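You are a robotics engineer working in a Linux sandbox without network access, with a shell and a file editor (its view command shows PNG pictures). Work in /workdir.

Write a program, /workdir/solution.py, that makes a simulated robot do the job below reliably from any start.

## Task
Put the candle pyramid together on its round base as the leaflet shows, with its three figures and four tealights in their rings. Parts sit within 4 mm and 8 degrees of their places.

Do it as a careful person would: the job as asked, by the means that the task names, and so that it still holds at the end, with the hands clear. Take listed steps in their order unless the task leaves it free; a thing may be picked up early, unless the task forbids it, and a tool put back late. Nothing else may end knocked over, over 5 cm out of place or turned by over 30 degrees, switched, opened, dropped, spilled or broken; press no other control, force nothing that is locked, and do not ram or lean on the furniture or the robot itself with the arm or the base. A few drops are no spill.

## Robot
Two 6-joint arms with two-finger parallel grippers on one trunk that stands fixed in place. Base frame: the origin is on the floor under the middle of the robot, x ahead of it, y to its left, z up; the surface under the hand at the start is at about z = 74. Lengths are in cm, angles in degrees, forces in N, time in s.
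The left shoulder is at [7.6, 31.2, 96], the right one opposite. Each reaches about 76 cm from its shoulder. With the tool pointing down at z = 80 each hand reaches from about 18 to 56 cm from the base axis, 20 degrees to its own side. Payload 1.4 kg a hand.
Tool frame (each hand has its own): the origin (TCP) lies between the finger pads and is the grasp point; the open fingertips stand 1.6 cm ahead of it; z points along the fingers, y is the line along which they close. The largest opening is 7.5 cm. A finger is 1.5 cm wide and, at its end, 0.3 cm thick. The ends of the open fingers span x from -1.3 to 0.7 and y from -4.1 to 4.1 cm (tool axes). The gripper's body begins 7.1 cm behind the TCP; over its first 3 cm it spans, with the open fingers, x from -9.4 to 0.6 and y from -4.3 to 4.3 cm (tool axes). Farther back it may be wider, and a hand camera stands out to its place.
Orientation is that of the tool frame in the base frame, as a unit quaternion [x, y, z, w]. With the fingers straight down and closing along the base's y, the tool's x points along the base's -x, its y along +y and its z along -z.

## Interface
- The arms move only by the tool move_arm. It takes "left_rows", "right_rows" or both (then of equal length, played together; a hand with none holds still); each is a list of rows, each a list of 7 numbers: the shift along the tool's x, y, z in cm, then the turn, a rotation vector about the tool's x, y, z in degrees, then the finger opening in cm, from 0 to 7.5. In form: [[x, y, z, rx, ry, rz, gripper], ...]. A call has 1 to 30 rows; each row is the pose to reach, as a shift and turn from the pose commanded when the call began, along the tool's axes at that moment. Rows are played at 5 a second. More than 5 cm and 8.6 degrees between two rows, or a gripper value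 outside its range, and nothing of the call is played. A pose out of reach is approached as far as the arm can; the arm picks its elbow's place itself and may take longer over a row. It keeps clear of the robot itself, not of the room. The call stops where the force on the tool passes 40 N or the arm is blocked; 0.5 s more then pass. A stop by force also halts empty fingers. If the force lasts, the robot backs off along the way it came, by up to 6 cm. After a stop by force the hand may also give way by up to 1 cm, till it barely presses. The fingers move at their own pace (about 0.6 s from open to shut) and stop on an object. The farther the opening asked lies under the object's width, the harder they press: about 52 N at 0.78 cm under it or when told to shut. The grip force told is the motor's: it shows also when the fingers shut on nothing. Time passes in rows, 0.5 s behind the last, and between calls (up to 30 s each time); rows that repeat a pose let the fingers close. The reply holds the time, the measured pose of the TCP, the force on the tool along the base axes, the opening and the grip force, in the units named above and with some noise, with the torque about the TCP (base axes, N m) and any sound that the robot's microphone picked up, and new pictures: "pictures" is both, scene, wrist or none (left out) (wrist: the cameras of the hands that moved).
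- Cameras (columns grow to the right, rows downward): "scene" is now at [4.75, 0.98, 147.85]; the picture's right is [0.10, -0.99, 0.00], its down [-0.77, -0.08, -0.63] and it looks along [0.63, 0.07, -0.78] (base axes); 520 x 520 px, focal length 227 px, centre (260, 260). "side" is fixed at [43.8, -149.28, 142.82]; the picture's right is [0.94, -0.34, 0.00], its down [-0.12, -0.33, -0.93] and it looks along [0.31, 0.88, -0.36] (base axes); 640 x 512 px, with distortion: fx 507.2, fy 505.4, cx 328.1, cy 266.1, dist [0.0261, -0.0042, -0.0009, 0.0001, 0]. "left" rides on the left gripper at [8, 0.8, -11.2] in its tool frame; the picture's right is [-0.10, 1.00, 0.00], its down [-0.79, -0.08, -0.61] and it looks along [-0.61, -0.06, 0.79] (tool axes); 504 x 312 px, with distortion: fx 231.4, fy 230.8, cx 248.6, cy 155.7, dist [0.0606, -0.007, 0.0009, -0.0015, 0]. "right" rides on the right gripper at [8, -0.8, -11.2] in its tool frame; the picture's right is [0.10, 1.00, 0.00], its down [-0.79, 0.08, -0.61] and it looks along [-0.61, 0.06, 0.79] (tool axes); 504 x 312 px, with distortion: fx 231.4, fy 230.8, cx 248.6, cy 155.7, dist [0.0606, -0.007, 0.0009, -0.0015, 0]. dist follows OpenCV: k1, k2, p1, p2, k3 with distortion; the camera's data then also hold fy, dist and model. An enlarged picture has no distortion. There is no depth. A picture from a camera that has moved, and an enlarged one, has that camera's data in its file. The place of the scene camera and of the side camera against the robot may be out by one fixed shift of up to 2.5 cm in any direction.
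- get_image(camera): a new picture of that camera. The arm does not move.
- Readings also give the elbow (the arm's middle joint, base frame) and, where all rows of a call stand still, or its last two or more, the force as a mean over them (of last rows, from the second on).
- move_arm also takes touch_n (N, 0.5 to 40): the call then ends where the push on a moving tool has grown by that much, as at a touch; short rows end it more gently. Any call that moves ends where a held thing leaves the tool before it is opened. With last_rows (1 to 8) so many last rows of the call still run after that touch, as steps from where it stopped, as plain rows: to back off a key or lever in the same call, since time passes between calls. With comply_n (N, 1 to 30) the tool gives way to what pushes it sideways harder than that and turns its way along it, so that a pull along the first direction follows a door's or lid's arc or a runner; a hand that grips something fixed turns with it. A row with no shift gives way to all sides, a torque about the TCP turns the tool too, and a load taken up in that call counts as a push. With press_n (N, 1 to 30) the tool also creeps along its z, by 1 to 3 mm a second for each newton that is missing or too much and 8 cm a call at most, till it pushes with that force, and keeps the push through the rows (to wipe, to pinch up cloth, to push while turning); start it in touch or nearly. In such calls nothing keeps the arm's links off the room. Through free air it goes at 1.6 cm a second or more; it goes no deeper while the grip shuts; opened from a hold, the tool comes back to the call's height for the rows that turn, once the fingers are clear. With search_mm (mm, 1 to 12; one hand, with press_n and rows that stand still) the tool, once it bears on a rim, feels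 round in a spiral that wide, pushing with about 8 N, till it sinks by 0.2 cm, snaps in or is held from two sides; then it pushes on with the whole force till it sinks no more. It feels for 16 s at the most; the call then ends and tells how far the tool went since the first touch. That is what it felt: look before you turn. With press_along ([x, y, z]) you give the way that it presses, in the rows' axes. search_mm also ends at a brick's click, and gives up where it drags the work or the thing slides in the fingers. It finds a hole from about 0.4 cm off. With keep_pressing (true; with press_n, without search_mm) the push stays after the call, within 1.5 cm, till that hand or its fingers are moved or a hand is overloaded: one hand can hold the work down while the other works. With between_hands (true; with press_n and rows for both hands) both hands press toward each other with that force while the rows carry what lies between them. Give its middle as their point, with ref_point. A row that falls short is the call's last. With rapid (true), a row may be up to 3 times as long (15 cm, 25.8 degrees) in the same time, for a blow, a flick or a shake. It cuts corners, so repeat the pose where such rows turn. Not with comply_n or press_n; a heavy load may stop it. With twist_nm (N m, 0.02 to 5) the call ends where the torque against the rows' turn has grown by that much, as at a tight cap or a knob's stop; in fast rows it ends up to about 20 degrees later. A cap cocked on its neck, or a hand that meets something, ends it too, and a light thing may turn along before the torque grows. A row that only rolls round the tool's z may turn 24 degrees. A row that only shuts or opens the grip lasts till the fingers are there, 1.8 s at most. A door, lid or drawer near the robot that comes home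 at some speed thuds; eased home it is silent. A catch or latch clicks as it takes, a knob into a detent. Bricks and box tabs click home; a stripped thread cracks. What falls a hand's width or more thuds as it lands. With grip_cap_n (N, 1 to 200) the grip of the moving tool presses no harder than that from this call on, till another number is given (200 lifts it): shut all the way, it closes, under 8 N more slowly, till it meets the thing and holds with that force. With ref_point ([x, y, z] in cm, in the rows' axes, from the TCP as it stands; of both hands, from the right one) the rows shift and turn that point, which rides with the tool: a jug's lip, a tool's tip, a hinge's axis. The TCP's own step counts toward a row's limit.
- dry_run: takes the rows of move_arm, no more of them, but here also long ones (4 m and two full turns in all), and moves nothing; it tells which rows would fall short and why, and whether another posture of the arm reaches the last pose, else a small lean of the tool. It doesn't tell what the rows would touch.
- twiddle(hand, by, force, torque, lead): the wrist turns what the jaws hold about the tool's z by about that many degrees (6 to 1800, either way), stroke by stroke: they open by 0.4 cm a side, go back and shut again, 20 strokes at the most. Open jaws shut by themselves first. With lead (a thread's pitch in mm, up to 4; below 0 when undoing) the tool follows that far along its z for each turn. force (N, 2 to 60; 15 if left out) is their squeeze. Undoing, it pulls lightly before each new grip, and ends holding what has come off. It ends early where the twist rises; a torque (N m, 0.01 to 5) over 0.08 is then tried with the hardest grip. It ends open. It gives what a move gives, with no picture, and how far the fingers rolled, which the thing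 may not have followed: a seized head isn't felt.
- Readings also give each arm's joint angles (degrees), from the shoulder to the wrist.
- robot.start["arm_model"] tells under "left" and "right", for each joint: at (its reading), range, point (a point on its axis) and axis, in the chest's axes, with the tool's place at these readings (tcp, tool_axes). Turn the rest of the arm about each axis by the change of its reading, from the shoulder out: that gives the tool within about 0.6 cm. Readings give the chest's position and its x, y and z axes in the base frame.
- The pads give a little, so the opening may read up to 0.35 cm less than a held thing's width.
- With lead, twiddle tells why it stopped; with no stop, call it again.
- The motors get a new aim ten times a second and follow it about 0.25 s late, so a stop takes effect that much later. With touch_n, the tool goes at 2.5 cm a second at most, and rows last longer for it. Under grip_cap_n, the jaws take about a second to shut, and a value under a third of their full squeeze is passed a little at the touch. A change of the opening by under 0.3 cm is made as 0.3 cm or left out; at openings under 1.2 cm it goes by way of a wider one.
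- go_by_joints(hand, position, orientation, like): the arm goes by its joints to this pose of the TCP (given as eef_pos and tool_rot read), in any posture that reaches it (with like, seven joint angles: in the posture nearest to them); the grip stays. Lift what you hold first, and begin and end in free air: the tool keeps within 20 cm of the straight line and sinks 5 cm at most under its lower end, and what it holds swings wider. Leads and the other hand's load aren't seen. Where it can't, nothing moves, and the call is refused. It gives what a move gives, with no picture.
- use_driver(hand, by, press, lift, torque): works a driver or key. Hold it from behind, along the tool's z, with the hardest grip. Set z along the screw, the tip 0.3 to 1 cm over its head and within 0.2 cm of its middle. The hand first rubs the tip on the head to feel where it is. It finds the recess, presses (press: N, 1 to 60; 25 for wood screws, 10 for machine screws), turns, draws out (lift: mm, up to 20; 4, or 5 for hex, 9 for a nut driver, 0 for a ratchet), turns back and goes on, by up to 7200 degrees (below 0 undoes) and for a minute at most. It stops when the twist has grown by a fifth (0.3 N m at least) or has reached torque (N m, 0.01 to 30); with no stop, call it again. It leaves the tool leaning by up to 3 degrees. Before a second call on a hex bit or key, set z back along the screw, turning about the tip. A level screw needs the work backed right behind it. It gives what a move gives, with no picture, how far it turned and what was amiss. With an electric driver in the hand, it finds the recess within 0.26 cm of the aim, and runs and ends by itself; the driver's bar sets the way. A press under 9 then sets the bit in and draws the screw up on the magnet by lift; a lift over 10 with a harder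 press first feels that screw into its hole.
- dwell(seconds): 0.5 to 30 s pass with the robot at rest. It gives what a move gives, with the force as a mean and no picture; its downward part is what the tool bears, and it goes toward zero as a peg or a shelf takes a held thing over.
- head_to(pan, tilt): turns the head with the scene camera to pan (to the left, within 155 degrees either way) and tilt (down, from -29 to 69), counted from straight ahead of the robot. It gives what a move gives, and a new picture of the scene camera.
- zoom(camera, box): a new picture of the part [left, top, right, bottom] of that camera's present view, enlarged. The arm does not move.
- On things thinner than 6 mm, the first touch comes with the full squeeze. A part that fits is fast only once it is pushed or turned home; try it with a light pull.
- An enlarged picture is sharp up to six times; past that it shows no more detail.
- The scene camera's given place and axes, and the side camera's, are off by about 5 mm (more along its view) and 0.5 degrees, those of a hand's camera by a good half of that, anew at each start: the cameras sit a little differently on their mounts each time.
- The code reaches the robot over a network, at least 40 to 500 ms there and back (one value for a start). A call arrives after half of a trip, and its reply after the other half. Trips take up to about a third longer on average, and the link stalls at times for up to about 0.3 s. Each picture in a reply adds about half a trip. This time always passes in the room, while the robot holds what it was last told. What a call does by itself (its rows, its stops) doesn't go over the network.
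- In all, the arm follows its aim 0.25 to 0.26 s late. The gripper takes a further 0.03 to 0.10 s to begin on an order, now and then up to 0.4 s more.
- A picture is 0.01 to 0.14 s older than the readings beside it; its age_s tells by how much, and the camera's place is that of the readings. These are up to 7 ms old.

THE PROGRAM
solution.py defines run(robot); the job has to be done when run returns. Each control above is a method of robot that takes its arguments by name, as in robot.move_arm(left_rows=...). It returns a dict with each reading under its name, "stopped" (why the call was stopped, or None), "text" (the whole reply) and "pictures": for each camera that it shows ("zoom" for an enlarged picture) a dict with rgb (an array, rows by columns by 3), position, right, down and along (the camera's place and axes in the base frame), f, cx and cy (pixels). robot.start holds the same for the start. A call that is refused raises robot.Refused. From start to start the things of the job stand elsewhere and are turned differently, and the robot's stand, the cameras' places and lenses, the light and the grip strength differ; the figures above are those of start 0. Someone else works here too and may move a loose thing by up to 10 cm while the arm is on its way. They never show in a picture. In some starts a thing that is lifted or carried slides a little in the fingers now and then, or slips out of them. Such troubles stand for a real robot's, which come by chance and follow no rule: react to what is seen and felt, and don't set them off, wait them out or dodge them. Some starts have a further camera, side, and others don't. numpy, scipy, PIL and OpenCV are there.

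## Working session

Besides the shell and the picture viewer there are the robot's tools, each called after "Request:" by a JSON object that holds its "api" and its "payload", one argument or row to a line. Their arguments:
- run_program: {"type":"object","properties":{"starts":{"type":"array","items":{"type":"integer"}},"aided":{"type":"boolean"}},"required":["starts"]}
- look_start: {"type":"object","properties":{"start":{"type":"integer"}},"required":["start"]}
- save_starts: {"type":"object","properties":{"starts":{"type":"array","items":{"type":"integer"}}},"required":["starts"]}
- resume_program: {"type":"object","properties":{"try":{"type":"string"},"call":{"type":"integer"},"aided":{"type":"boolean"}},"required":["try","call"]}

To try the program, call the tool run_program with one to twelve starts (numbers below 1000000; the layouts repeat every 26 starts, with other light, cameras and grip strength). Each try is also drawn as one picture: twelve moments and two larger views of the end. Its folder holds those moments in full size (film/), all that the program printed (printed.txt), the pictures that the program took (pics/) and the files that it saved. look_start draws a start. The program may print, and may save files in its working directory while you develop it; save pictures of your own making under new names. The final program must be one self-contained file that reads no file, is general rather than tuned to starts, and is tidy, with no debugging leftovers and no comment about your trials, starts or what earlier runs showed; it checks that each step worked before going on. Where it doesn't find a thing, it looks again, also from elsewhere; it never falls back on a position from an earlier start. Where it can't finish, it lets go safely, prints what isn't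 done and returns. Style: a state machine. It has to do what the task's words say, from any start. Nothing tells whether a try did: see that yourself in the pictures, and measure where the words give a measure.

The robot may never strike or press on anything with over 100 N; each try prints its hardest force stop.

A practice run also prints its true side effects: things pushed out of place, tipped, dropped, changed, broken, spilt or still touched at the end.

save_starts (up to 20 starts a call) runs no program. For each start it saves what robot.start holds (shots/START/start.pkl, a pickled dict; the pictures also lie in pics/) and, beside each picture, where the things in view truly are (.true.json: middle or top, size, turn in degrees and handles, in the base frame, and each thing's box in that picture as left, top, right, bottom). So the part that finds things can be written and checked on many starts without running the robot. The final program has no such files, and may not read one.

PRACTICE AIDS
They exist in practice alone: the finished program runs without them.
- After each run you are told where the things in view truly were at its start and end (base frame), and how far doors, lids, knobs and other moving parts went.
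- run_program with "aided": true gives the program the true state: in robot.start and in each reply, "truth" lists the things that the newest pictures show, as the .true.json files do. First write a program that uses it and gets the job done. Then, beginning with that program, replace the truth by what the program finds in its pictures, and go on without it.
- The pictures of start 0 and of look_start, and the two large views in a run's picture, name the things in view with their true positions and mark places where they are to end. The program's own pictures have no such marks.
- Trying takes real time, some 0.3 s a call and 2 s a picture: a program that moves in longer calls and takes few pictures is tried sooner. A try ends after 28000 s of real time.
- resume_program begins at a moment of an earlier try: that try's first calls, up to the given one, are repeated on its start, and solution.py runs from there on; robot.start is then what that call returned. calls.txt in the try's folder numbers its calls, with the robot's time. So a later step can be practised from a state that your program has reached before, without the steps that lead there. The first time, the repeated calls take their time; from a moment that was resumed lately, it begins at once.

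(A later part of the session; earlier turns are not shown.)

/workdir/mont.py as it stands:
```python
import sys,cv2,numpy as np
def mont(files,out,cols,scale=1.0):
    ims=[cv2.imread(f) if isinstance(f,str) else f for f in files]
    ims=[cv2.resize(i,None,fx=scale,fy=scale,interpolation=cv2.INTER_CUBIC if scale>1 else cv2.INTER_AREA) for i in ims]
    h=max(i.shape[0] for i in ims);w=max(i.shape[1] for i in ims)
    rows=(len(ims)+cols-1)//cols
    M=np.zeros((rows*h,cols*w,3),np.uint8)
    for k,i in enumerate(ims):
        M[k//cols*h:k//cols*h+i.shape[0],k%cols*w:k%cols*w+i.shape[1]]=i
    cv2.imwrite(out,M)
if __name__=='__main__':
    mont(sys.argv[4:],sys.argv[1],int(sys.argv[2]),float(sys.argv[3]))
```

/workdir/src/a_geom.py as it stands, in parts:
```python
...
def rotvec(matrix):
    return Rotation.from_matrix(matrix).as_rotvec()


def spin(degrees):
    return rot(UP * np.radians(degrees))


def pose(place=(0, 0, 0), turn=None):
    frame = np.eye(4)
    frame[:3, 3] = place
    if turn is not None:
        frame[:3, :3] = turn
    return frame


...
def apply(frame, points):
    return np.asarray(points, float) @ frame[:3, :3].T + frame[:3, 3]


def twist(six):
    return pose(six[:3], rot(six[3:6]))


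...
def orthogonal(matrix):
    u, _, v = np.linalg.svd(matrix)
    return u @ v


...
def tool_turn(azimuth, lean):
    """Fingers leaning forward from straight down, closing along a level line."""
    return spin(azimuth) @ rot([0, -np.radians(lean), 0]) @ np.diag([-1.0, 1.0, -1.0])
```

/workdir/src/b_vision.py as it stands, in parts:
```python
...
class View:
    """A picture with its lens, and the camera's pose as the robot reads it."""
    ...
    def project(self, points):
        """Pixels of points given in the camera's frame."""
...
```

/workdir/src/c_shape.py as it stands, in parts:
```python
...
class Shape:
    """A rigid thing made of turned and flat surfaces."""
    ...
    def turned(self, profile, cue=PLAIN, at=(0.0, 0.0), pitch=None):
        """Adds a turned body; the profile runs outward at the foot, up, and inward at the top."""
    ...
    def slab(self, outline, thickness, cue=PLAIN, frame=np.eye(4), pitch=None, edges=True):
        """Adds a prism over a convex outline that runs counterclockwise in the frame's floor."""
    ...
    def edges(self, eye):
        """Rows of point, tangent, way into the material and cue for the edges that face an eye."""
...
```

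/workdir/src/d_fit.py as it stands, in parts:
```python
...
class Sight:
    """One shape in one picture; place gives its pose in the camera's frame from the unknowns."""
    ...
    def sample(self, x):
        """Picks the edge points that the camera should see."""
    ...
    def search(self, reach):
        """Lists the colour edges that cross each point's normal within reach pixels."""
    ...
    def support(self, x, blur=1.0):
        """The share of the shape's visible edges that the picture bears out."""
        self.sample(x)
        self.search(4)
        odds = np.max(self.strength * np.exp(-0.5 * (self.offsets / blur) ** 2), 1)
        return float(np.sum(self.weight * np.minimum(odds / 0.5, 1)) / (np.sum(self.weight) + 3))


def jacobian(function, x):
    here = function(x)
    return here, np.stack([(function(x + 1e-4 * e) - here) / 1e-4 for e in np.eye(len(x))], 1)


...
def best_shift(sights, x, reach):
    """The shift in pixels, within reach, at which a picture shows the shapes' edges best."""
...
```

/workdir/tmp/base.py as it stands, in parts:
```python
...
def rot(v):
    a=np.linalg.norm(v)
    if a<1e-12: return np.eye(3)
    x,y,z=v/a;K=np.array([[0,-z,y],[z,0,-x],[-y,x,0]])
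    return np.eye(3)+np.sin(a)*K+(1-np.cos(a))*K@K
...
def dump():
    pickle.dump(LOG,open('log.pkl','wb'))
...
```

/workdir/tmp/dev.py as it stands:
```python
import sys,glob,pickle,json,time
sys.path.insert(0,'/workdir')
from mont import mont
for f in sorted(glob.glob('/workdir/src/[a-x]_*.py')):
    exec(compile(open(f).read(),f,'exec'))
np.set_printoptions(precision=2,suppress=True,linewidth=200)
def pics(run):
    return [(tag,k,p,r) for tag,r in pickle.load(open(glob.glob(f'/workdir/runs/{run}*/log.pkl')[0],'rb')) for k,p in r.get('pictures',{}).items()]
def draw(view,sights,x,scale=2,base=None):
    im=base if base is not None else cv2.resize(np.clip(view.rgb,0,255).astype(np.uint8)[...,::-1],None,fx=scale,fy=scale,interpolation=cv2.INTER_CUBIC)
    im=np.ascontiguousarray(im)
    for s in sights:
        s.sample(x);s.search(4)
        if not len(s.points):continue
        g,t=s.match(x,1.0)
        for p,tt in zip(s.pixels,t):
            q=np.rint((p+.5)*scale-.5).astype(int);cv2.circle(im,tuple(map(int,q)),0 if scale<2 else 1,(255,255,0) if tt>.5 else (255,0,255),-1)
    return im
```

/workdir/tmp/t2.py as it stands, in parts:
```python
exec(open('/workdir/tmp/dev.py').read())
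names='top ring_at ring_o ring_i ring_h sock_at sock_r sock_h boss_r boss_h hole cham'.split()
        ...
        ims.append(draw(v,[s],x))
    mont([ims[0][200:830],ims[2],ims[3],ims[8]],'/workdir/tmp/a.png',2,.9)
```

Request:
{"api": "run_program", "payload": {
  "starts": [0],
  "aided": true
}}

```text
start 0: the program ran to its end; ended at 151 s after 118 calls; force stops 0; side effects: cp fan is still touched; picture: runs/004_start0/film.png
truly, at the start (base frame, cm): round pyramid base middle [51.5, 7.0, 75.5], turned -90.0 degrees; pyramid spindle middle [60.0, 24.0, 81.7], turned -90.0 degrees; turned pyramid pillar middle [54.0, 24.0, 79.9], turned -90.0 degrees; turned pyramid pillar middle [48.0, 24.0, 79.9], turned -90.0 degrees; red cross beam middle [66.3, 32.0, 76.2], turned -90.0 degrees; white pyramid turntable middle [55.7, 36.5, 76.7], turned -90.0 degrees; turned snowman figure middle [43.3, 34.5, 77.6], turned -90.0 degrees; turned fir figure middle [35.5, 39.4, 76.6], turned -69.0 degrees; turned fir figure middle [43.3, 29.0, 77.6], turned -90.0 degrees; wooden fan wheel middle [61.5, -25.6, 77.6], turned -56.0 degrees; red pyramid tealight middle [43.0, -10.8, 75.8], turned -90.0 degrees; red pyramid tealight middle [44.0, -20.0, 75.8], turned -2.0 degrees; red pyramid tealight middle [46.3, -32.2, 74.8], turned -39.0 degrees; red pyramid tealight middle [53.7, -10.5, 75.8], turned -90.0 degrees; fan wheel board middle [54.5, -18.0, 75.2], turned -90.0 degrees; pillar board middle [54.5, 32.0, 75.2], turned -90.0 degrees
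truly, at the end (base frame, cm): round pyramid base middle [51.5, 7.0, 75.5], turned -90.0 degrees; pyramid spindle middle [33.6, 7.8, 80.6], turned -90.0 degrees; turned pyramid pillar middle [54.0, 24.0, 79.9], turned -90.0 degrees; turned pyramid pillar middle [33.8, -2.1, 78.8], turned -90.0 degrees; red cross beam middle [66.3, 32.0, 76.2], turned -90.0 degrees; white pyramid turntable middle [33.7, 20.1, 75.7], turned -139.0 degrees; turned snowman figure middle [43.3, 34.5, 77.6], turned -90.0 degrees; turned fir figure middle [35.5, 39.4, 76.6], turned -69.0 degrees; turned fir figure middle [43.3, 29.0, 77.6], turned -90.0 degrees; wooden fan wheel middle [40.6, -30.2, 97.5], turned -26.0 degrees; red pyramid tealight middle [43.0, -10.8, 75.8], turned -90.0 degrees; red pyramid tealight middle [44.0, -20.0, 75.8], turned -2.0 degrees; red pyramid tealight middle [46.3, -32.2, 74.8], turned -39.0 degrees; red pyramid tealight middle [53.7, -10.5, 75.8], turned -90.0 degrees; fan wheel board middle [54.5, -18.0, 75.2], turned -90.0 degrees; pillar board middle [54.5, 32.0, 75.2], turned -90.0 degrees
0.67 51.8
1.55 52.1
1.66 52.1
1.66 52.0
a [-0.15  0.13 -0.15 -0.01 -0.04  0.01] [-0.09 -0.5   1.14 -0.65  0.01 -0.03] [-11.0, 4.5, -2.2]
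same [-0.14  0.11 -0.1   0.08 -0.17  0.04] [ 0.01 -0.5   1.15 -0.65  0.11 -0.03] [-1.3, 0.4, -0.7]
same [-0.14  0.11 -0.1   0.08 -0.17  0.04] [ 0.01 -0.5   1.15 -0.65  0.11 -0.03] [-1.2, 1.1, 0.7]
same [-0.14  0.11 -0.1   0.08 -0.17  0.04] [ 0.01 -0.5   1.15 -0.65  0.11 -0.03] [-2.2, 1.0, -0.5]
same [-0.14  0.11 -0.1   0.08 -0.17  0.04] [ 0.01 -0.5   1.05 -0.65  0.11 -0.03] [-1.3, 1.3, -0.1]
same [-0.14  0.11 -0.1   0.08 -0.17  0.04] [ 0.01 -0.5   1.05 -0.65  0.11 -0.03] [-2.2, 0.2, -0.8]
same [-0.14  0.11 -0.1   0.08 -0.17  0.04] [ 0.01 -0.5   1.05 -0.65  0.11 -0.03] [-1.6, 0.6, 0.6]
down [-0.13  0.11  0.    0.08 -0.17  0.04] [ 0.01 -0.54  0.89 -0.45  0.11 -0.03] [-1.9, 1.4, -0.2]
down [-0.12  0.06  0.08  0.08 -0.17  0.04] [ 0.01 -0.49  0.63 -0.25  0.11 -0.03] [-2.0, 2.1, -0.2]
down [-0.1   0.02  0.04  0.13 -0.07 -0.07] [ 0.11 -0.33  0.37 -0.05  0.11 -0.03] [-3.1, 1.8, -0.8]
down [-0.08  0.05  0.16  0.1  -0.06  0.04] [ 0.01 -0.37  0.21  0.05  0.11 -0.03] [0.4, -0.6, 0.6]
down [-0.05  0.05  0.24  0.08 -0.17  0.04] [ 0.01 -0.42  0.05  0.15  0.11 -0.03] [-0.3, 0.3, 0.7]
down [-0.02 -0.01  0.29 -0.01 -0.18 -0.12] [ 0.11 -0.36 -0.11  0.25  0.11 -0.03] [0.2, 0.3, 1.6]
down [-0.01  0.01  0.39  0.08 -0.17  0.04] [ 0.01 -0.4  -0.27  0.46  0.11 -0.03] [0.1, 0.1, 1.0]
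down [-0.02 -0.02  0.4   0.08 -0.17  0.04] [ 0.01 -0.45 -0.12  0.36  0.11 -0.03] [0.8, -0.1, 1.1]
```

```bash
cd /workdir; cat > tmp/t3.py <<'E'
exec(open('/workdir/tmp/dev.py').read())
P=pics('004')
def im(i):
    a=np.ascontiguousarray(P[i][2]['rgb'][::-1,::-1,::-1]);cv2.putText(a,f'{i} {P[i][0]}',(3,14),0,.5,(255,255,0),1);return a
print([(i,p[0]) for i,p in enumerate(P)])
idx=[i for i,p in enumerate(P) if p[1]=='zoom']
mont([im(i) for i in idx[:12]],'/workdir/tmp/a.png',3,1)
mont([im(i) for i in idx[12:]],'/workdir/tmp/b.png',3,1)
E
python3 tmp/t3.py
```

```text
[(0, 'R1'), (1, 'R1_tea'), (2, 'R1_fan'), (3, 'R2'), (4, 'R2_fan'), (5, 'R2_peg'), (6, 'R3'), (7, 'R3_fan'), (8, 'R4'), (9, 'R4_boss'), (10, 'R4_sock'), (11, 'R4_ring'), (12, 'L1'), (13, 'L1_snow'), (14, 'L1_fir'), (15, 'L1_table'), (16, 'L2'), (17, 'L2_pil'), (18, 'L2_pilfoot'), (19, 'L2_piltop'), (20, 'L3'), (21, 'L3_spin'), (22, 'L3_spintop'), (23, 'L3_beam'), (24, 'L4'), (25, 'L4_table'), (26, 'L4_beam'), (27, 'g'), (28, 'held'), (29, 'R5'), (30, 'R5_spinfoot'), (31, 'R5_spintop'), (32, 'R6'), (33, 'g'), (34, 'held'), (35, 'R7'), (36, 'R7_pilfoot'), (37, 'g'), (38, 'held'), (39, 'R8'), (40, 'R8_tableunder'), (41, 'g'), (42, 'held'), (43, 'L9'), (44, 'L9_fanunder'), (45, 'L10'), (46, 'L10_fanside')]
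```

View /workdir/tmp/a.png

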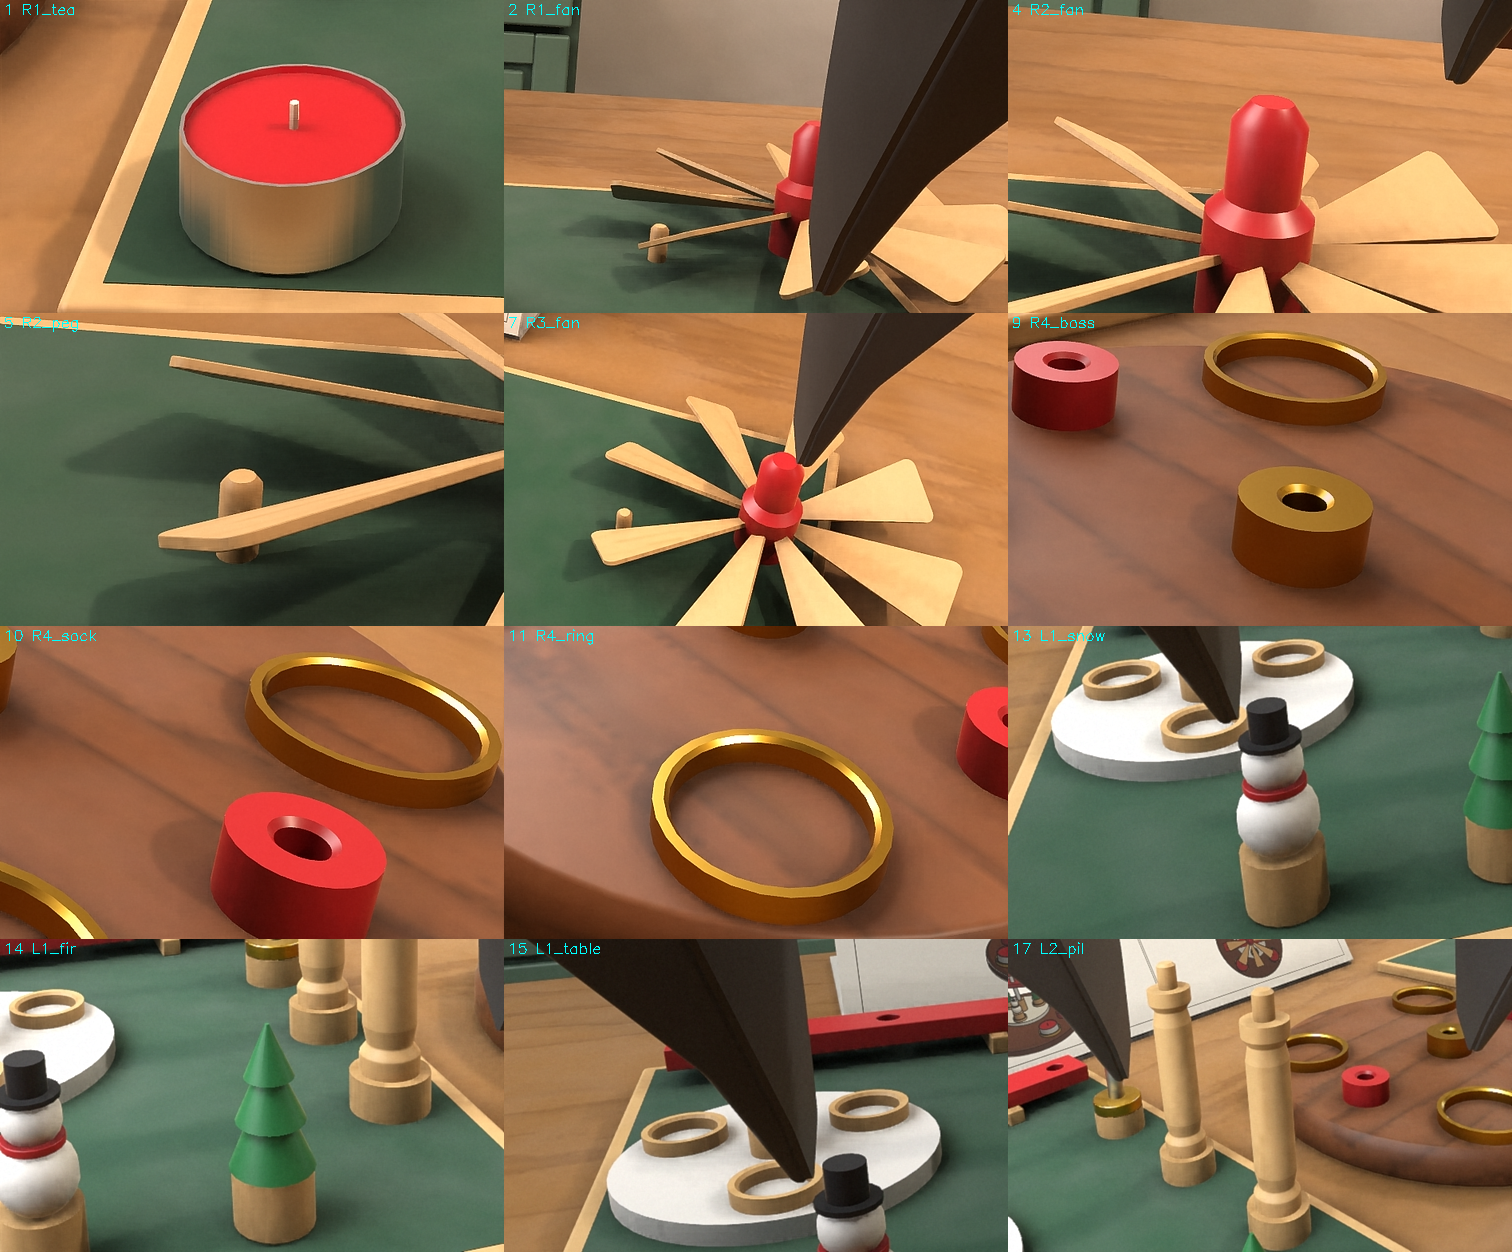

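View /workdir/tmp/b.png

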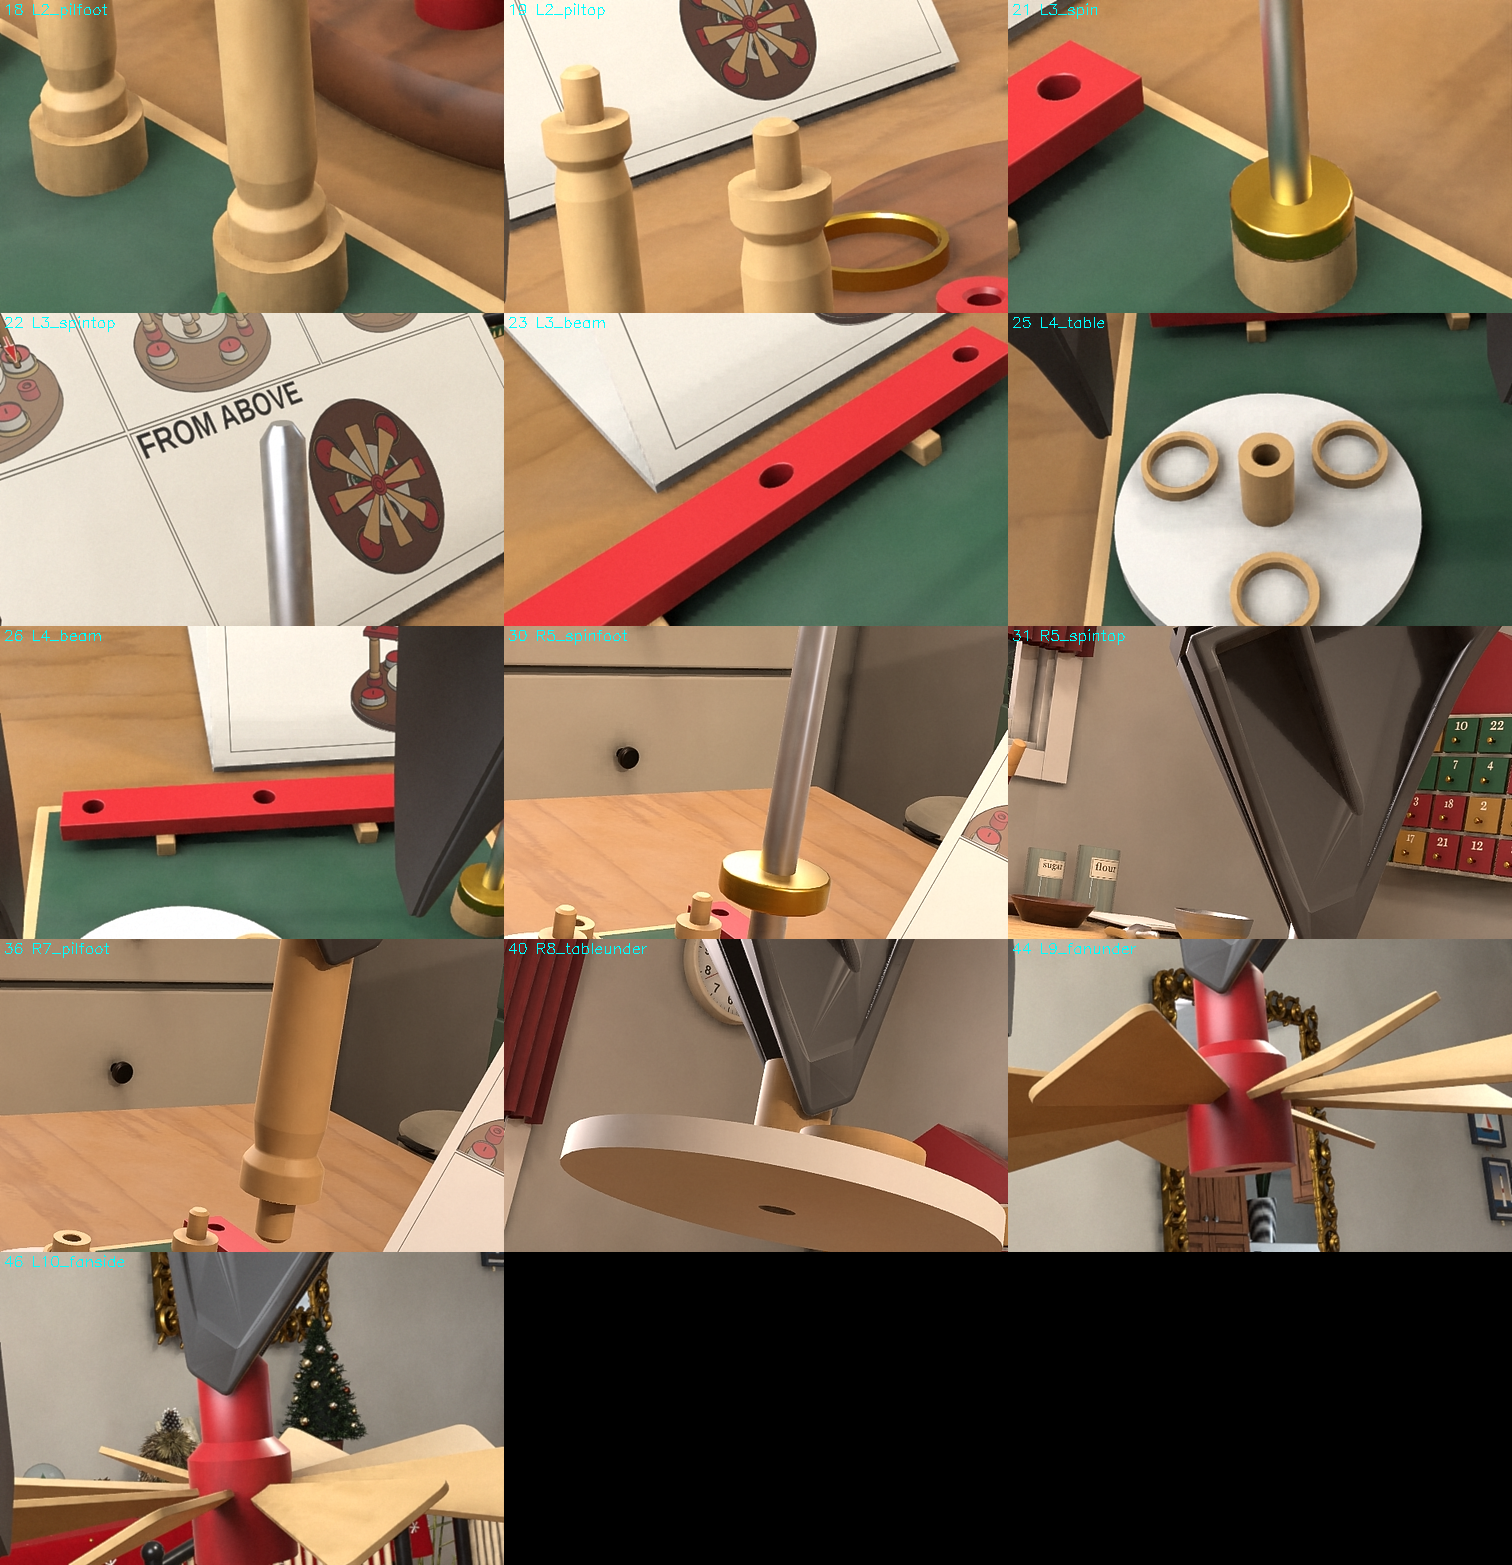

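```bash
cd /workdir
cat > tmp/t4.py <<'E'
exec(open('/workdir/tmp/t3.py').read().split('print')[0])
mont([im(i) for i in (29,32,43,28,34,38,42,37,27)],'/workdir/tmp/a.png',3,1)
for i in (0,4,5,9):print(P[i][2]['f'],P[i][2]['cx'],P[i][2]['cy'],P[i][2]['rgb'].shape)
E
python3 tmp/t4.py
```

```text
231.4 248.6 155.7 (312, 504, 3)
967.1 323.3 358.1 (313, 504, 3)
1242.1 -6.4 568.6 (313, 504, 3)
1391.2 334.8 329.9 (313, 504, 3)
```

View /workdir/tmp/a.png

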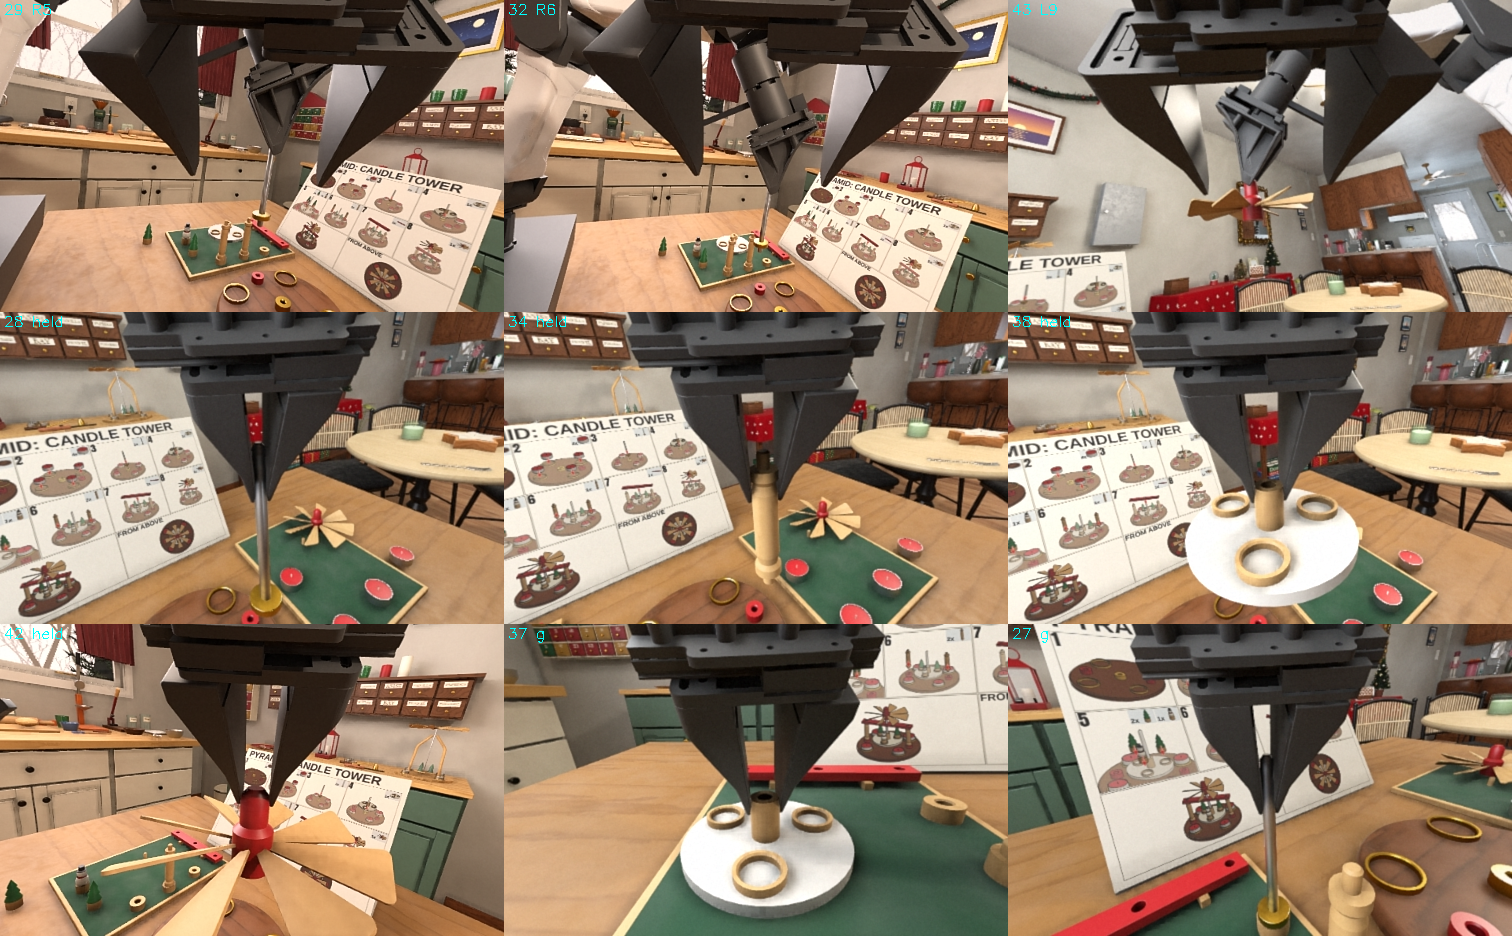

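```bash
cd /workdir; cat > tmp/geo.py <<'E'
exec(open('/workdir/tmp/dev.py').read())
G=dict(top=1.6,edge=.3,ring_at=5.87,ring_o=2.35,ring_i=2.05,ring_h=.5,ring_c=.12,sock_at=7.7,sock_r=1.15,sock_h=1.2,boss_r=1.25,boss_h=1.4,hole=.42,cham=.12,bhole=.4,bcham=.12,
 felt=.6,hp_r=1.1,hp_h=1.1,hs_r=1.2,hs_h=1.3,sup=4.5,sup_l=2.,
 s_r=.38,s_c0=1.2,s_c1=1.7,s_tip=.18,s_tl=.4,
 p_t=.37,p_1=1.0,p_2=1.6,p_3=1.9,p_4=2.4,p_5=7.2,p_6=7.7,p_7=8.,p_8=8.7,p_r=.77,p_n=.63,p_c=.85,p_tc=.1,
 t_h=.6,t_hub=.85,t_hole=.44,t_at=3.5,t_o=1.4,t_i=1.12,t_rh=.5,
 f_r=.95,f_h=1.4,f_r1=1.05,f_z2=2.5,f_r2=.85,f_n2=.6,f_z3=3.6,f_r3=.6,f_n3=.42,
 n_r=.9,n_z=2.2,n_hr=.62,n_hz=3.5,n_brim=.7,n_bz=4.1,n_hat=.45,n_sz=2.95,n_sr=.68,
 c_h=1.6,c_w=1.4,c_i=1.83,
 w_r=1.15,w_1=2.6,w_2=3.0,w_k=.85,w_3=4.8,w_t=.45,w_z=1.9,w_p=28.,w_i=.3,w_o=1.55,
 b_at=7.7,b_r=.5,b_r0=.5)
def rect(a,b): return [(-a,-b),(a,-b),(a,b),(-a,b)]
def build(name,g):
    g=type('G',(),g)
    if name=='base':
        top=g.top
        s=Shape().turned([(0,0),(11,0),(11,top-g.edge),(11-.3*g.edge,top-.3*g.edge),(11-g.edge,top),(0,top)],pitch=.5)
        s.creases=s.creases[s.creases[:,2]<.1]
        for a in(-1,1):
            for b in(-1,1):
                s.turned([(g.ring_i,top),(g.ring_o,top),(g.ring_o,top+g.ring_h),(g.ring_i+g.ring_c,top+g.ring_h),(g.ring_i,top+g.ring_h-g.ring_c),(g.ring_i,top)],BRASS,(a*g.ring_at,b*g.ring_at))
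            h=top+g.sock_h;s.turned([(0,top),(g.sock_r,top),(g.sock_r,h),(g.hole+g.cham,h),(g.hole,h-g.cham),(g.hole,top+.1),(0,top+.1)],RED,(0,a*g.sock_at))
        h=top+g.boss_h;s.turned([(0,top),(g.boss_r,top),(g.boss_r,h),(g.bhole+g.bcham,h),(g.bhole,h-g.bcham),(g.bhole,top+.1),(0,top+.1)],BRASS)
    if name in('board','pboard'):
        s=Shape(.2).slab(rect(14.25,10.5),.97,pitch=.5);s.creases=s.creases[s.creases[:,2]>.1]
        s.slab(rect(14.25-g.felt,10.5-g.felt),.03,GREEN,pose([0,0,.97]),pitch=.3)
        if name=='pboard':
            for x,r,h in((-6.5,g.hp_r,g.hp_h),(-.5,g.hp_r,g.hp_h),(5.5,g.hs_r,g.hs_h)):
                s.turned([(0,1),(r,1),(r,1+h),(.45,1+h),(.45,1),(0,1)],PLAIN,(x,-8))
    if name=='spindle':
        s=Shape().turned([(0,0),(g.s_r-.1,0),(g.s_r,.1),(g.s_r,g.s_c0,BRASS),(1.2,g.s_c0,BRASS),(1.2,g.s_c1,BRASS),(g.s_r,g.s_c1),(g.s_r,13.3-g.s_tl),(g.s_tip,13.3),(0,13.3)])
    if name=='pillar':
        s=Shape().turned([(0,0),(g.p_t-.1,0),(g.p_t,.1),(g.p_t,g.p_1),(g.p_c,g.p_1),(g.p_c,g.p_2),(g.p_n,g.p_3),(g.p_r,g.p_4),(g.p_r,g.p_5),(g.p_n,g.p_6),(g.p_c,g.p_7),(g.p_c,g.p_8),(g.p_t,g.p_8),(g.p_t,9.7-g.p_tc),(g.p_t-g.p_tc,9.7),(0,9.7)])
    if name=='table':
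        s=Shape().turned([(g.t_hole,0,LIGHT),(5.2,0,LIGHT),(5.2,g.t_h,LIGHT),(g.t_hub,g.t_h),(g.t_hub,3.4),(g.t_hole,3.4),(g.t_hole,0,LIGHT)])
        for a in (60,180,300):
            s.turned([(g.t_i,g.t_h),(g.t_o,g.t_h),(g.t_o,g.t_h+g.t_rh),(g.t_i,g.t_h+g.t_rh),(g.t_i,g.t_h)],PLAIN,(spin(a)@[g.t_at,0,0])[:2])
    if name=='fir':
        s=Shape().turned([(0,0,PLAIN),(g.f_r,0,PLAIN),(g.f_r,g.f_h),(g.f_r1,g.f_h),(g.f_n2,g.f_z2),(g.f_r2,g.f_z2),(g.f_n3,g.f_z3),(g.f_r3,g.f_z3),(0.02,5.2)],GREEN)
    if name=='snow':
        b=[(g.n_r*np.cos(a),g.n_z+g.n_r*np.sin(a),LIGHT) for a in np.radians([-55,-35,-15,5,25,45])]
        h=[(g.n_hr*np.cos(a),g.n_hz+g.n_hr*np.sin(a),LIGHT) for a in np.radians([-30,-10,10,30,50])]
        s=Shape().turned([(0,0),(g.f_r,0),(g.f_r,g.f_h)]+b+[(g.n_sr,g.n_sz-.1,RED),(g.n_sr,g.n_sz+.1,RED)]+h+[(.35,g.n_bz,DARK),(g.n_brim,g.n_bz,DARK),(g.n_brim,g.n_bz+.12,DARK),(g.n_hat,g.n_bz+.12,DARK),(g.n_hat,5.2,DARK),(0,5.2)])
    if name=='tea':
        s=Shape().turned([(0,0),(1.9,0),(1.9,g.c_h),(g.c_i,g.c_h,RED),(g.c_i,g.c_w,RED),(0,g.c_w)])
    if name=='fan':
        s=Shape().turned([(0,0),(g.w_r,0),(g.w_r,g.w_1),(g.w_k,g.w_2),(g.w_k,g.w_3),(g.w_t,5.3),(0,5.3)],RED)
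        for a in range(0,360,45):
            s.slab([(1.1,-g.w_i),(7.7,-g.w_o),(7.7,g.w_o),(1.1,g.w_i)],.2,PLAIN,pose([0,0,g.w_z],spin(a)@rot([np.radians(g.w_p),0,0]))@pose([0,0,-.1]))
    if name=='beam':
        s=Shape().slab(rect(1.2,9),.9,RED);t=s.triangles
        for y,r in((-g.b_at,g.b_r),(0,g.b_r0),(g.b_at,g.b_r)):s.turned([(r+.01,.901),(r,.901),(r,0)],PLAIN,(0,y))
    return s
OBJ=[('base',[51.5,7,74],0),('board',[54.5,-18,74],0),('pboard',[54.5,32,74],0),('spindle',[60,24,75.1],0),('pillar',[54,24,75.1],0),('pillar',[48,24,75.1],0),('beam',[66.3,32,75.8],0),('table',[55.7,36.5,75],0),
('snow',[43.3,34.5,75],0),('fir',[43.3,29,75],0),('fir',[35.5,39.4,74],0),('fan',[61.5,-25.6,75],34),('tea',[43,-10.8,75],0),('tea',[44,-20,75],0),('tea',[53.7,-10.5,75],0),('tea',[46.3,-32.2,74],0)]
def fingers(gap):
    s=Shape()
    for k in(-1,1):
        y=k*gap/2
        pts=np.array([[.1,y,1.6],[-.7,y,1.6],[.1,y+k*.3,1.6],[-.7,y+k*.3,1.6],[.7,y,0],[.7,y+k*.8,0],[-.6,y,-7.1],[-8,y,-7.1],[-.6,y+k*3,-7.1],[-8,y+k*3,-7.1]])
        from scipy.spatial import ConvexHull
        s.triangles=np.vstack([s.triangles,pts[ConvexHull(pts).simplices]])
    s.slab([(-9.4,-7),(.6,-7),(.6,7),(-9.4,7)],5,frame=pose([0,0,-12.1]),edges=False)
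    return s
MOUNT={h:pose([8,k*.8,-11.2],orthogonal(np.array([[-k*.1,1,0],[-.79,-k*.08,-.61],[-.61,-k*.06,.79]]).T)) for h,k in(('left',1),('right',-1))}
E
cat > tmp/ba.py <<'E'
exec(open('/workdir/tmp/geo.py').read())
P=pics('004');groups=[]
for tag,k,p,r in P[:27]:
    if k!='zoom':groups.append((k,[View(p)]))
    else:groups[-1][1].append(View(p))
for tag,k,p,r in pics('003')[4:11]:groups.append((k,[View(p)]))
OP=[pose(p,spin(y)) for n,p,y in OBJ];F=fingers(7.5)
try:G.update(json.load(open('/workdir/tmp/G.json')));X=np.load('/workdir/tmp/X.npy');first=False
except:X=np.zeros((len(groups),6));first=True
def sights(gi,S,views=None):
    h,vs=groups[gi];out=[];cam=inv(vs[0].read)
    pl=[(lambda x,T=T:twist(x)@cam@T) for T in OP]
    for v in views or vs:
        for i,(n,_,_) in enumerate(OBJ):
            bl=[(S[m[0]],pl[j]) for j,m in enumerate(OBJ) if j!=i]+[(F,lambda x:inv(MOUNT[h]))]
            s=Sight(v,S[n],pl[i]);s.sample(X[gi]);s.name=n;s.obj=i
            if len(s.points)>5:s.blockers=bl;out.append(s)
    return out
names=sorted(set(o[0] for o in OBJ))
S={n:build(n,G) for n in names}
if first:
    for gi,(h,vs) in enumerate(groups):
        ss=sights(gi,S,vs[:1]);d=best_shift(ss,X[gi],25);X[gi,3:5]=-d[1]/231,d[0]/231
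        X[gi],_=fit(ss,X[gi],lambda x:x/[2,2,2,.1,.1,.1]);print(gi,X[gi,:3],np.degrees(X[gi,3:]),['%s %.2f'%(s.name,s.support(X[gi])) for s in ss if len(s.points)>50])
keys=list(G);G0=dict(G);K=len(keys);ng=len(groups)
OD=np.zeros((len(OBJ),6));OP0=list(OP)
for blur in map(float,sys.argv[1:]):
    S={n:build(n,G) for n in names}
    D={n:[] for n in names}
    for ki,k in enumerate(keys):
        for n in names:
            if k[:2] in dict(s_='spindle',p_='pillar',t_='table',c_='tea',w_='fan',b_='beam',n_='snow') and dict(s_='spindle',p_='pillar',t_='table',c_='tea',w_='fan',b_='beam',n_='snow')[k[:2]]!=n:continue
            s=build(n,{**G,k:G[k]+1e-5})
            if not(np.array_equal(s.cones,S[n].cones) and np.array_equal(s.creases,S[n].creases)):D[n].append((ki,s))
    rows=[]
    for gi in range(ng):
        for s in sights(gi,S):
            s.sample(X[gi])
            if len(s.points)<3:continue
            b=blur*(1 if s.view.focal[0]>300 else .5);s.b=max(b,.8);s.search(3*s.b+2)
            J=np.zeros((len(s.points),K+6*ng+6*len(OBJ)));J[:,K+6*gi:K+6*gi+6]=jacobian(s.shift,X[gi])[1]
            T=s.place(X[gi]);eye=inv(T)[:3,3]
            J[:,K+6*ng+6*s.obj:K+6*ng+6*s.obj+6]=jacobian(lambda z:np.sum(s.view.project(apply(T@twist(z),s.points))*s.normal,1),np.zeros(6))[1]
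            for ki,sh in D[s.name]:
                e=sh.edges(eye)
                if len(e)!=len(s.shape.edges(eye)):continue
                J[:,ki]=np.clip(np.sum((s.view.project(apply(T,e[s.chosen,:3]))-s.pixels)*s.normal,1)/1e-5,-500,500)
            u=np.flatnonzero(np.abs(J).sum(0));rows.append((s,u,J[:,u]))
    dx=np.zeros(K+6*ng+6*len(OBJ))
    pr=np.r_[[3 if k=='w_p' else .15 for k in keys],np.tile([2,2,2,.1,.1,.1],ng),np.concatenate([[.04,.04,.03,1e-3,1e-3,.1 if o[0]=='fan' else 1e-3] if o[0] not in('base','board','pboard') else [1e-3]*3+[1e-4]*3 for o in OBJ])]
    cur=np.r_[[G[k]-G0[k] for k in keys],X.ravel(),OD.ravel()]
    for it in range(12):
        H=np.diag(1/pr**2);b=-(cur+dx)/pr**2
        for s,u,J in rows:
            gaps=s.offsets-(J@dx[u])[:,None];od=s.strength*np.exp(-.5*(gaps/s.b)**2);t=od.sum(1);gap=(od*gaps).sum(1)/(t+1e-9);w=t/(t+.15)*s.weight/(2*s.b)**2
            H[np.ix_(u,u)]+=J.T@(J*w[:,None]);b[u]+=J.T@(w*gap)
        dx+=np.linalg.solve(H,b)*1.3
    for i,k in enumerate(keys):G[k]+=dx[i]
    X+=dx[K:K+6*ng].reshape(-1,6);OD+=dx[K+6*ng:].reshape(-1,6);OP=[T@twist(d) for T,d in zip(OP0,OD)]
    sd=np.sqrt(np.diag(np.linalg.inv(H)))
print(' '.join(f'{k}={G[k]:.3f}({sd[i]:.2f})' for i,k in enumerate(keys)))
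print([(o[0],d[:3].round(2).tolist(),round(np.degrees(d[5]),1)) for o,d in zip(OBJ[3:],OD[3:])])
json.dump(G,open('/workdir/tmp/G.json','w'));np.save('/workdir/tmp/X.npy',X)
S={n:build(n,G) for n in names};ims={};i=0
for gi,(h,vs) in enumerate(groups):
    T=vs[0].read@inv(twist(X[gi]));tcp=(vs[0].read@inv(MOUNT[h]))[:3,3]
    print(gi,h,tcp,apply(T@inv(vs[0].read),tcp)-tcp,np.degrees(rotvec(T[:3,:3]@vs[0].read[:3,:3].T)))
    for v in vs:
        ims[i]=draw(v,sights(gi,S,[v]),X[gi],1.5)[::-1,::-1];i+=1
mont([ims[i] for i in (1,7,9,13,14,17,21,25,16)],'/workdir/tmp/a.png',3,.8)
E
rm -f tmp/G.json; time python3 tmp/ba.py 6 5 4 3 2 2 1.5 1
```

```text
0 [0.38 0.65 0.28] [ 2.37 -3.29  2.12] ['base 0.82', 'board 0.94', 'pboard 0.79', 'beam 0.85', 'fan 0.84', 'tea 0.89', 'tea 0.87', 'tea 0.89', 'tea 0.84']
1 [1.02 0.25 0.14] [ 2.86 -3.42  3.22] ['board 0.90', 'fan 0.86', 'tea 0.96']
2 [ 0.51  1.05 -0.16] [ 3.27 -2.49  4.02] ['base 0.78', 'board 0.89', 'pboard 0.80', 'spindle 0.76', 'beam 0.73', 'fan 0.93', 'tea 0.80', 'tea 0.80']
3 [ 0.19  0.78 -0.37] [ 2.92 -2.57  4.23] ['base 0.81', 'board 0.96', 'pboard 0.85', 'spindle 0.89', 'pillar 0.86', 'beam 0.79', 'table 0.63', 'snow 0.66', 'fir 0.76', 'fir 0.77', 'tea 0.83']
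4 [-0.13 -0.1   0.26] [ 1.42 -0.92  0.86] ['base 0.77', 'board 0.83', 'pboard 0.92', 'spindle 0.74', 'pillar 0.83', 'pillar 0.82', 'beam 0.87', 'table 0.77', 'snow 0.66', 'fir 0.65', 'fir 0.66', 'fan 0.71', 'tea 0.86']
5 [ 0.05 -0.17  0.26] [ 1.08 -1.08  0.21] ['base 0.76', 'board 0.82', 'pboard 0.91', 'spindle 0.77', 'pillar 0.81', 'pillar 0.77', 'beam 0.93', 'table 0.88', 'snow 0.76', 'fir 0.67', 'fan 0.40', 'tea 0.84', 'tea 0.83', 'tea 0.69', 'tea 0.76']
6 [-0.09 -0.19  0.32] [ 0.81 -1.16  0.27] ['base 0.75', 'board 0.82', 'pboard 0.90', 'spindle 0.89', 'pillar 0.75', 'pillar 0.81', 'beam 0.97', 'fan 0.71', 'tea 0.90', 'tea 0.79', 'tea 0.87', 'tea 0.76']
7 [ 0.14 -0.15 -0.  ] [ 0.9  -1.02  0.82] ['base 0.84', 'pboard 0.83', 'spindle 0.64', 'pillar 0.63', 'pillar 0.75', 'beam 0.96', 'table 0.81']
8 [-0.09  0.15 -0.19] [ 1.55 -0.83  1.21] ['base 0.81', 'board 0.96', 'pboard 0.91', 'spindle 0.86', 'pillar 0.83', 'pillar 0.83', 'beam 0.94', 'table 0.79', 'fan 0.33', 'tea 0.84', 'tea 0.77', 'tea 0.07', 'tea 0.87']
9 [-0.06  0.25  0.07] [ 1.25 -0.79  0.86] ['base 0.80', 'board 0.89', 'pboard 0.85', 'spindle 0.90', 'pillar 0.79', 'beam 0.91', 'fan 0.46', 'tea 0.89', 'tea 0.81', 'tea 0.92']
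10 [0.07 0.19 0.27] [ 1.6  -0.86  0.65] ['base 0.79', 'board 0.83', 'pboard 0.89', 'beam 0.85', 'fan 0.74', 'tea 0.86']
11 [ 0.06 -0.04  0.23] [ 0.72 -1.13  0.2 ] ['base 0.80', 'board 0.86', 'fan 0.77', 'tea 0.86', 'tea 0.89', 'tea 0.84', 'tea 0.37']
12 [-0.29  0.    0.1 ] [ 0.97 -0.49  1.4 ] ['base 0.82', 'board 0.92', 'pboard 0.90', 'spindle 0.87', 'pillar 0.81', 'beam 0.93', 'table 0.83', 'tea 0.75']
13 [-0.05 -0.01  0.43] [ 1.13 -0.72  0.82] ['base 0.80', 'board 0.88', 'pboard 0.78', 'fan 0.74', 'tea 0.89']
14 [ 0.42  0.18 -0.14] [ 1.14 -2.01  0.61] ['base 0.86', 'board 0.75', 'fan 0.39', 'tea 0.75', 'tea 0.88']
top=1.773(0.01) edge=0.451(0.08) ring_at=5.795(0.00) ring_o=2.272(0.00) ring_i=1.956(0.00) ring_h=0.595(0.00) ring_c=0.095(0.00) sock_at=7.592(0.00) sock_r=1.193(0.00) sock_h=1.203(0.00) boss_r=1.292(0.00) boss_h=1.201(0.01) hole=0.421(0.01) cham=0.114(0.01) bhole=0.421(0.01) bcham=0.121(0.01) felt=0.598(0.00) hp_r=1.203(0.00) hp_h=1.178(0.01) hs_r=1.201(0.01) hs_h=1.209(0.01) sup=4.500(0.15) sup_l=2.000(0.15) s_r=0.394(0.00) s_c0=1.106(0.02) s_c1=1.653(0.02) s_tip=0.204(0.02) s_tl=0.285(0.03) p_t=0.394(0.00) p_1=1.000(0.15) p_2=1.701(0.01) p_3=2.001(0.01) p_4=2.559(0.05) p_5=7.151(0.06) p_6=7.689(0.01) p_7=8.010(0.01) p_8=8.605(0.01) p_r=0.799(0.00) p_n=0.676(0.01) p_c=0.895(0.00) p_tc=0.107(0.01) t_h=0.683(0.01) t_hub=0.888(0.01) t_hole=0.444(0.02) t_at=3.505(0.00) t_o=1.356(0.00) t_i=1.067(0.00) t_rh=0.469(0.00) f_r=1.004(0.00) f_h=1.528(0.01) f_r1=1.034(0.01) f_z2=2.726(0.02) f_r2=0.833(0.01) f_n2=0.554(0.03) f_z3=3.845(0.02) f_r3=0.595(0.01) f_n3=0.376(0.03) n_r=0.990(0.01) n_z=2.397(0.01) n_hr=0.722(0.01) n_hz=3.767(0.01) n_brim=0.713(0.01) n_bz=4.282(0.01) n_hat=0.439(0.00) n_sz=3.233(0.01) n_sr=0.734(0.01) c_h=1.601(0.01) c_w=1.603(0.01) c_i=1.840(0.00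) w_r=1.288(0.01) w_1=2.602(0.01) w_2=3.009(0.02) w_k=0.883(0.01) w_3=4.786(0.02) w_t=0.495(0.01) w_z=1.717(0.01) w_p=28.027(0.12) w_i=0.281(0.01) w_o=1.555(0.01) b_at=7.615(0.01) b_r=0.470(0.01) b_r0=0.488(0.01)
[('spindle', [0.0, -0.0, -0.0], np.float64(0.0)), ('pillar', [-0.0, 0.01, -0.02], np.float64(0.0)), ('pillar', [-0.01, 0.01, -0.01], np.float64(-0.0)), ('beam', [0.02, 0.02, -0.03], np.float64(0.0)), ('table', [-0.02, 0.02, 0.01], np.float64(0.0)), ('snow', [0.03, 0.01, -0.01], np.float64(0.0)), ('fir', [0.02, -0.01, 0.03], np.float64(-0.0)), ('fir', [0.0, 0.03, 0.01], np.float64(0.0)), ('fan', [-0.02, 0.01, 0.01], np.float64(-0.3)), ('tea', [0.04, 0.0, 0.05], np.float64(-0.0)), ('tea', [-0.01, -0.03, -0.0], np.float64(-0.0)), ('tea', [-0.01, -0.03, 0.02], np.float64(0.0)), ('tea', [-0.01, -0.03, 0.02], np.float64(0.0))]
0 right [ 36.05 -13.91  85.  ] [-0.21  0.36  0.1 ] [-0.91 -1.72  3.81]
1 right [ 53.98 -22.75  83.96] [ 0.01 -0.23  0.4 ] [-2.28 -2.18  3.84]
2 right [ 49.87 -21.62  92.09] [ 0.05 -0.01 -0.34] [-0.26 -3.07  4.48]
3 right [41.9   0.26 84.28] [-0.    0.58 -0.03] [-0.3  -3.59  4.  ]
4 left [35.89 31.2  84.06] [-0.03  0.35  0.59] [-1.   -1.12  1.05]
5 left [40.9  29.09 86.95] [0.09 0.21 0.54] [-0.67 -0.78  0.98]
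6 left [53.75 30.98 90.07] [0.1  0.42 0.5 ] [-0.67 -0.64  1.17]
7 left [50.11 35.8  88.09] [0.18 0.27 0.24] [-0.7  -1.22  1.1 ]
8 left [42.39 11.92 92.2 ] [0.34 0.08 0.02] [-0.7  -1.43  1.52]
9 left [46.07  9.17 85.72] [0.14 0.21 0.17] [-0.77 -0.73  1.14]
10 left [51.39  7.15 84.21] [0.02 0.12 0.36] [-0.84 -0.88  0.93]
11 left [51.51  6.78 84.26] [0.19 0.12 0.3 ] [-0.53 -0.42  0.99]
12 left [51.4   7.02 84.16] [0.05 0.39 0.27] [-1.05 -1.1   1.03]
13 left [51.26  6.92 82.6 ] [-0.09  0.23  0.42] [-0.94 -0.58  0.62]
14 left [43.82  7.01 90.23] [ 0.33 -0.14 -0.11] [-0.69 -1.23  1.53]
real	1m39.045s
user	1m49.567s
sys	0m0.724s
```

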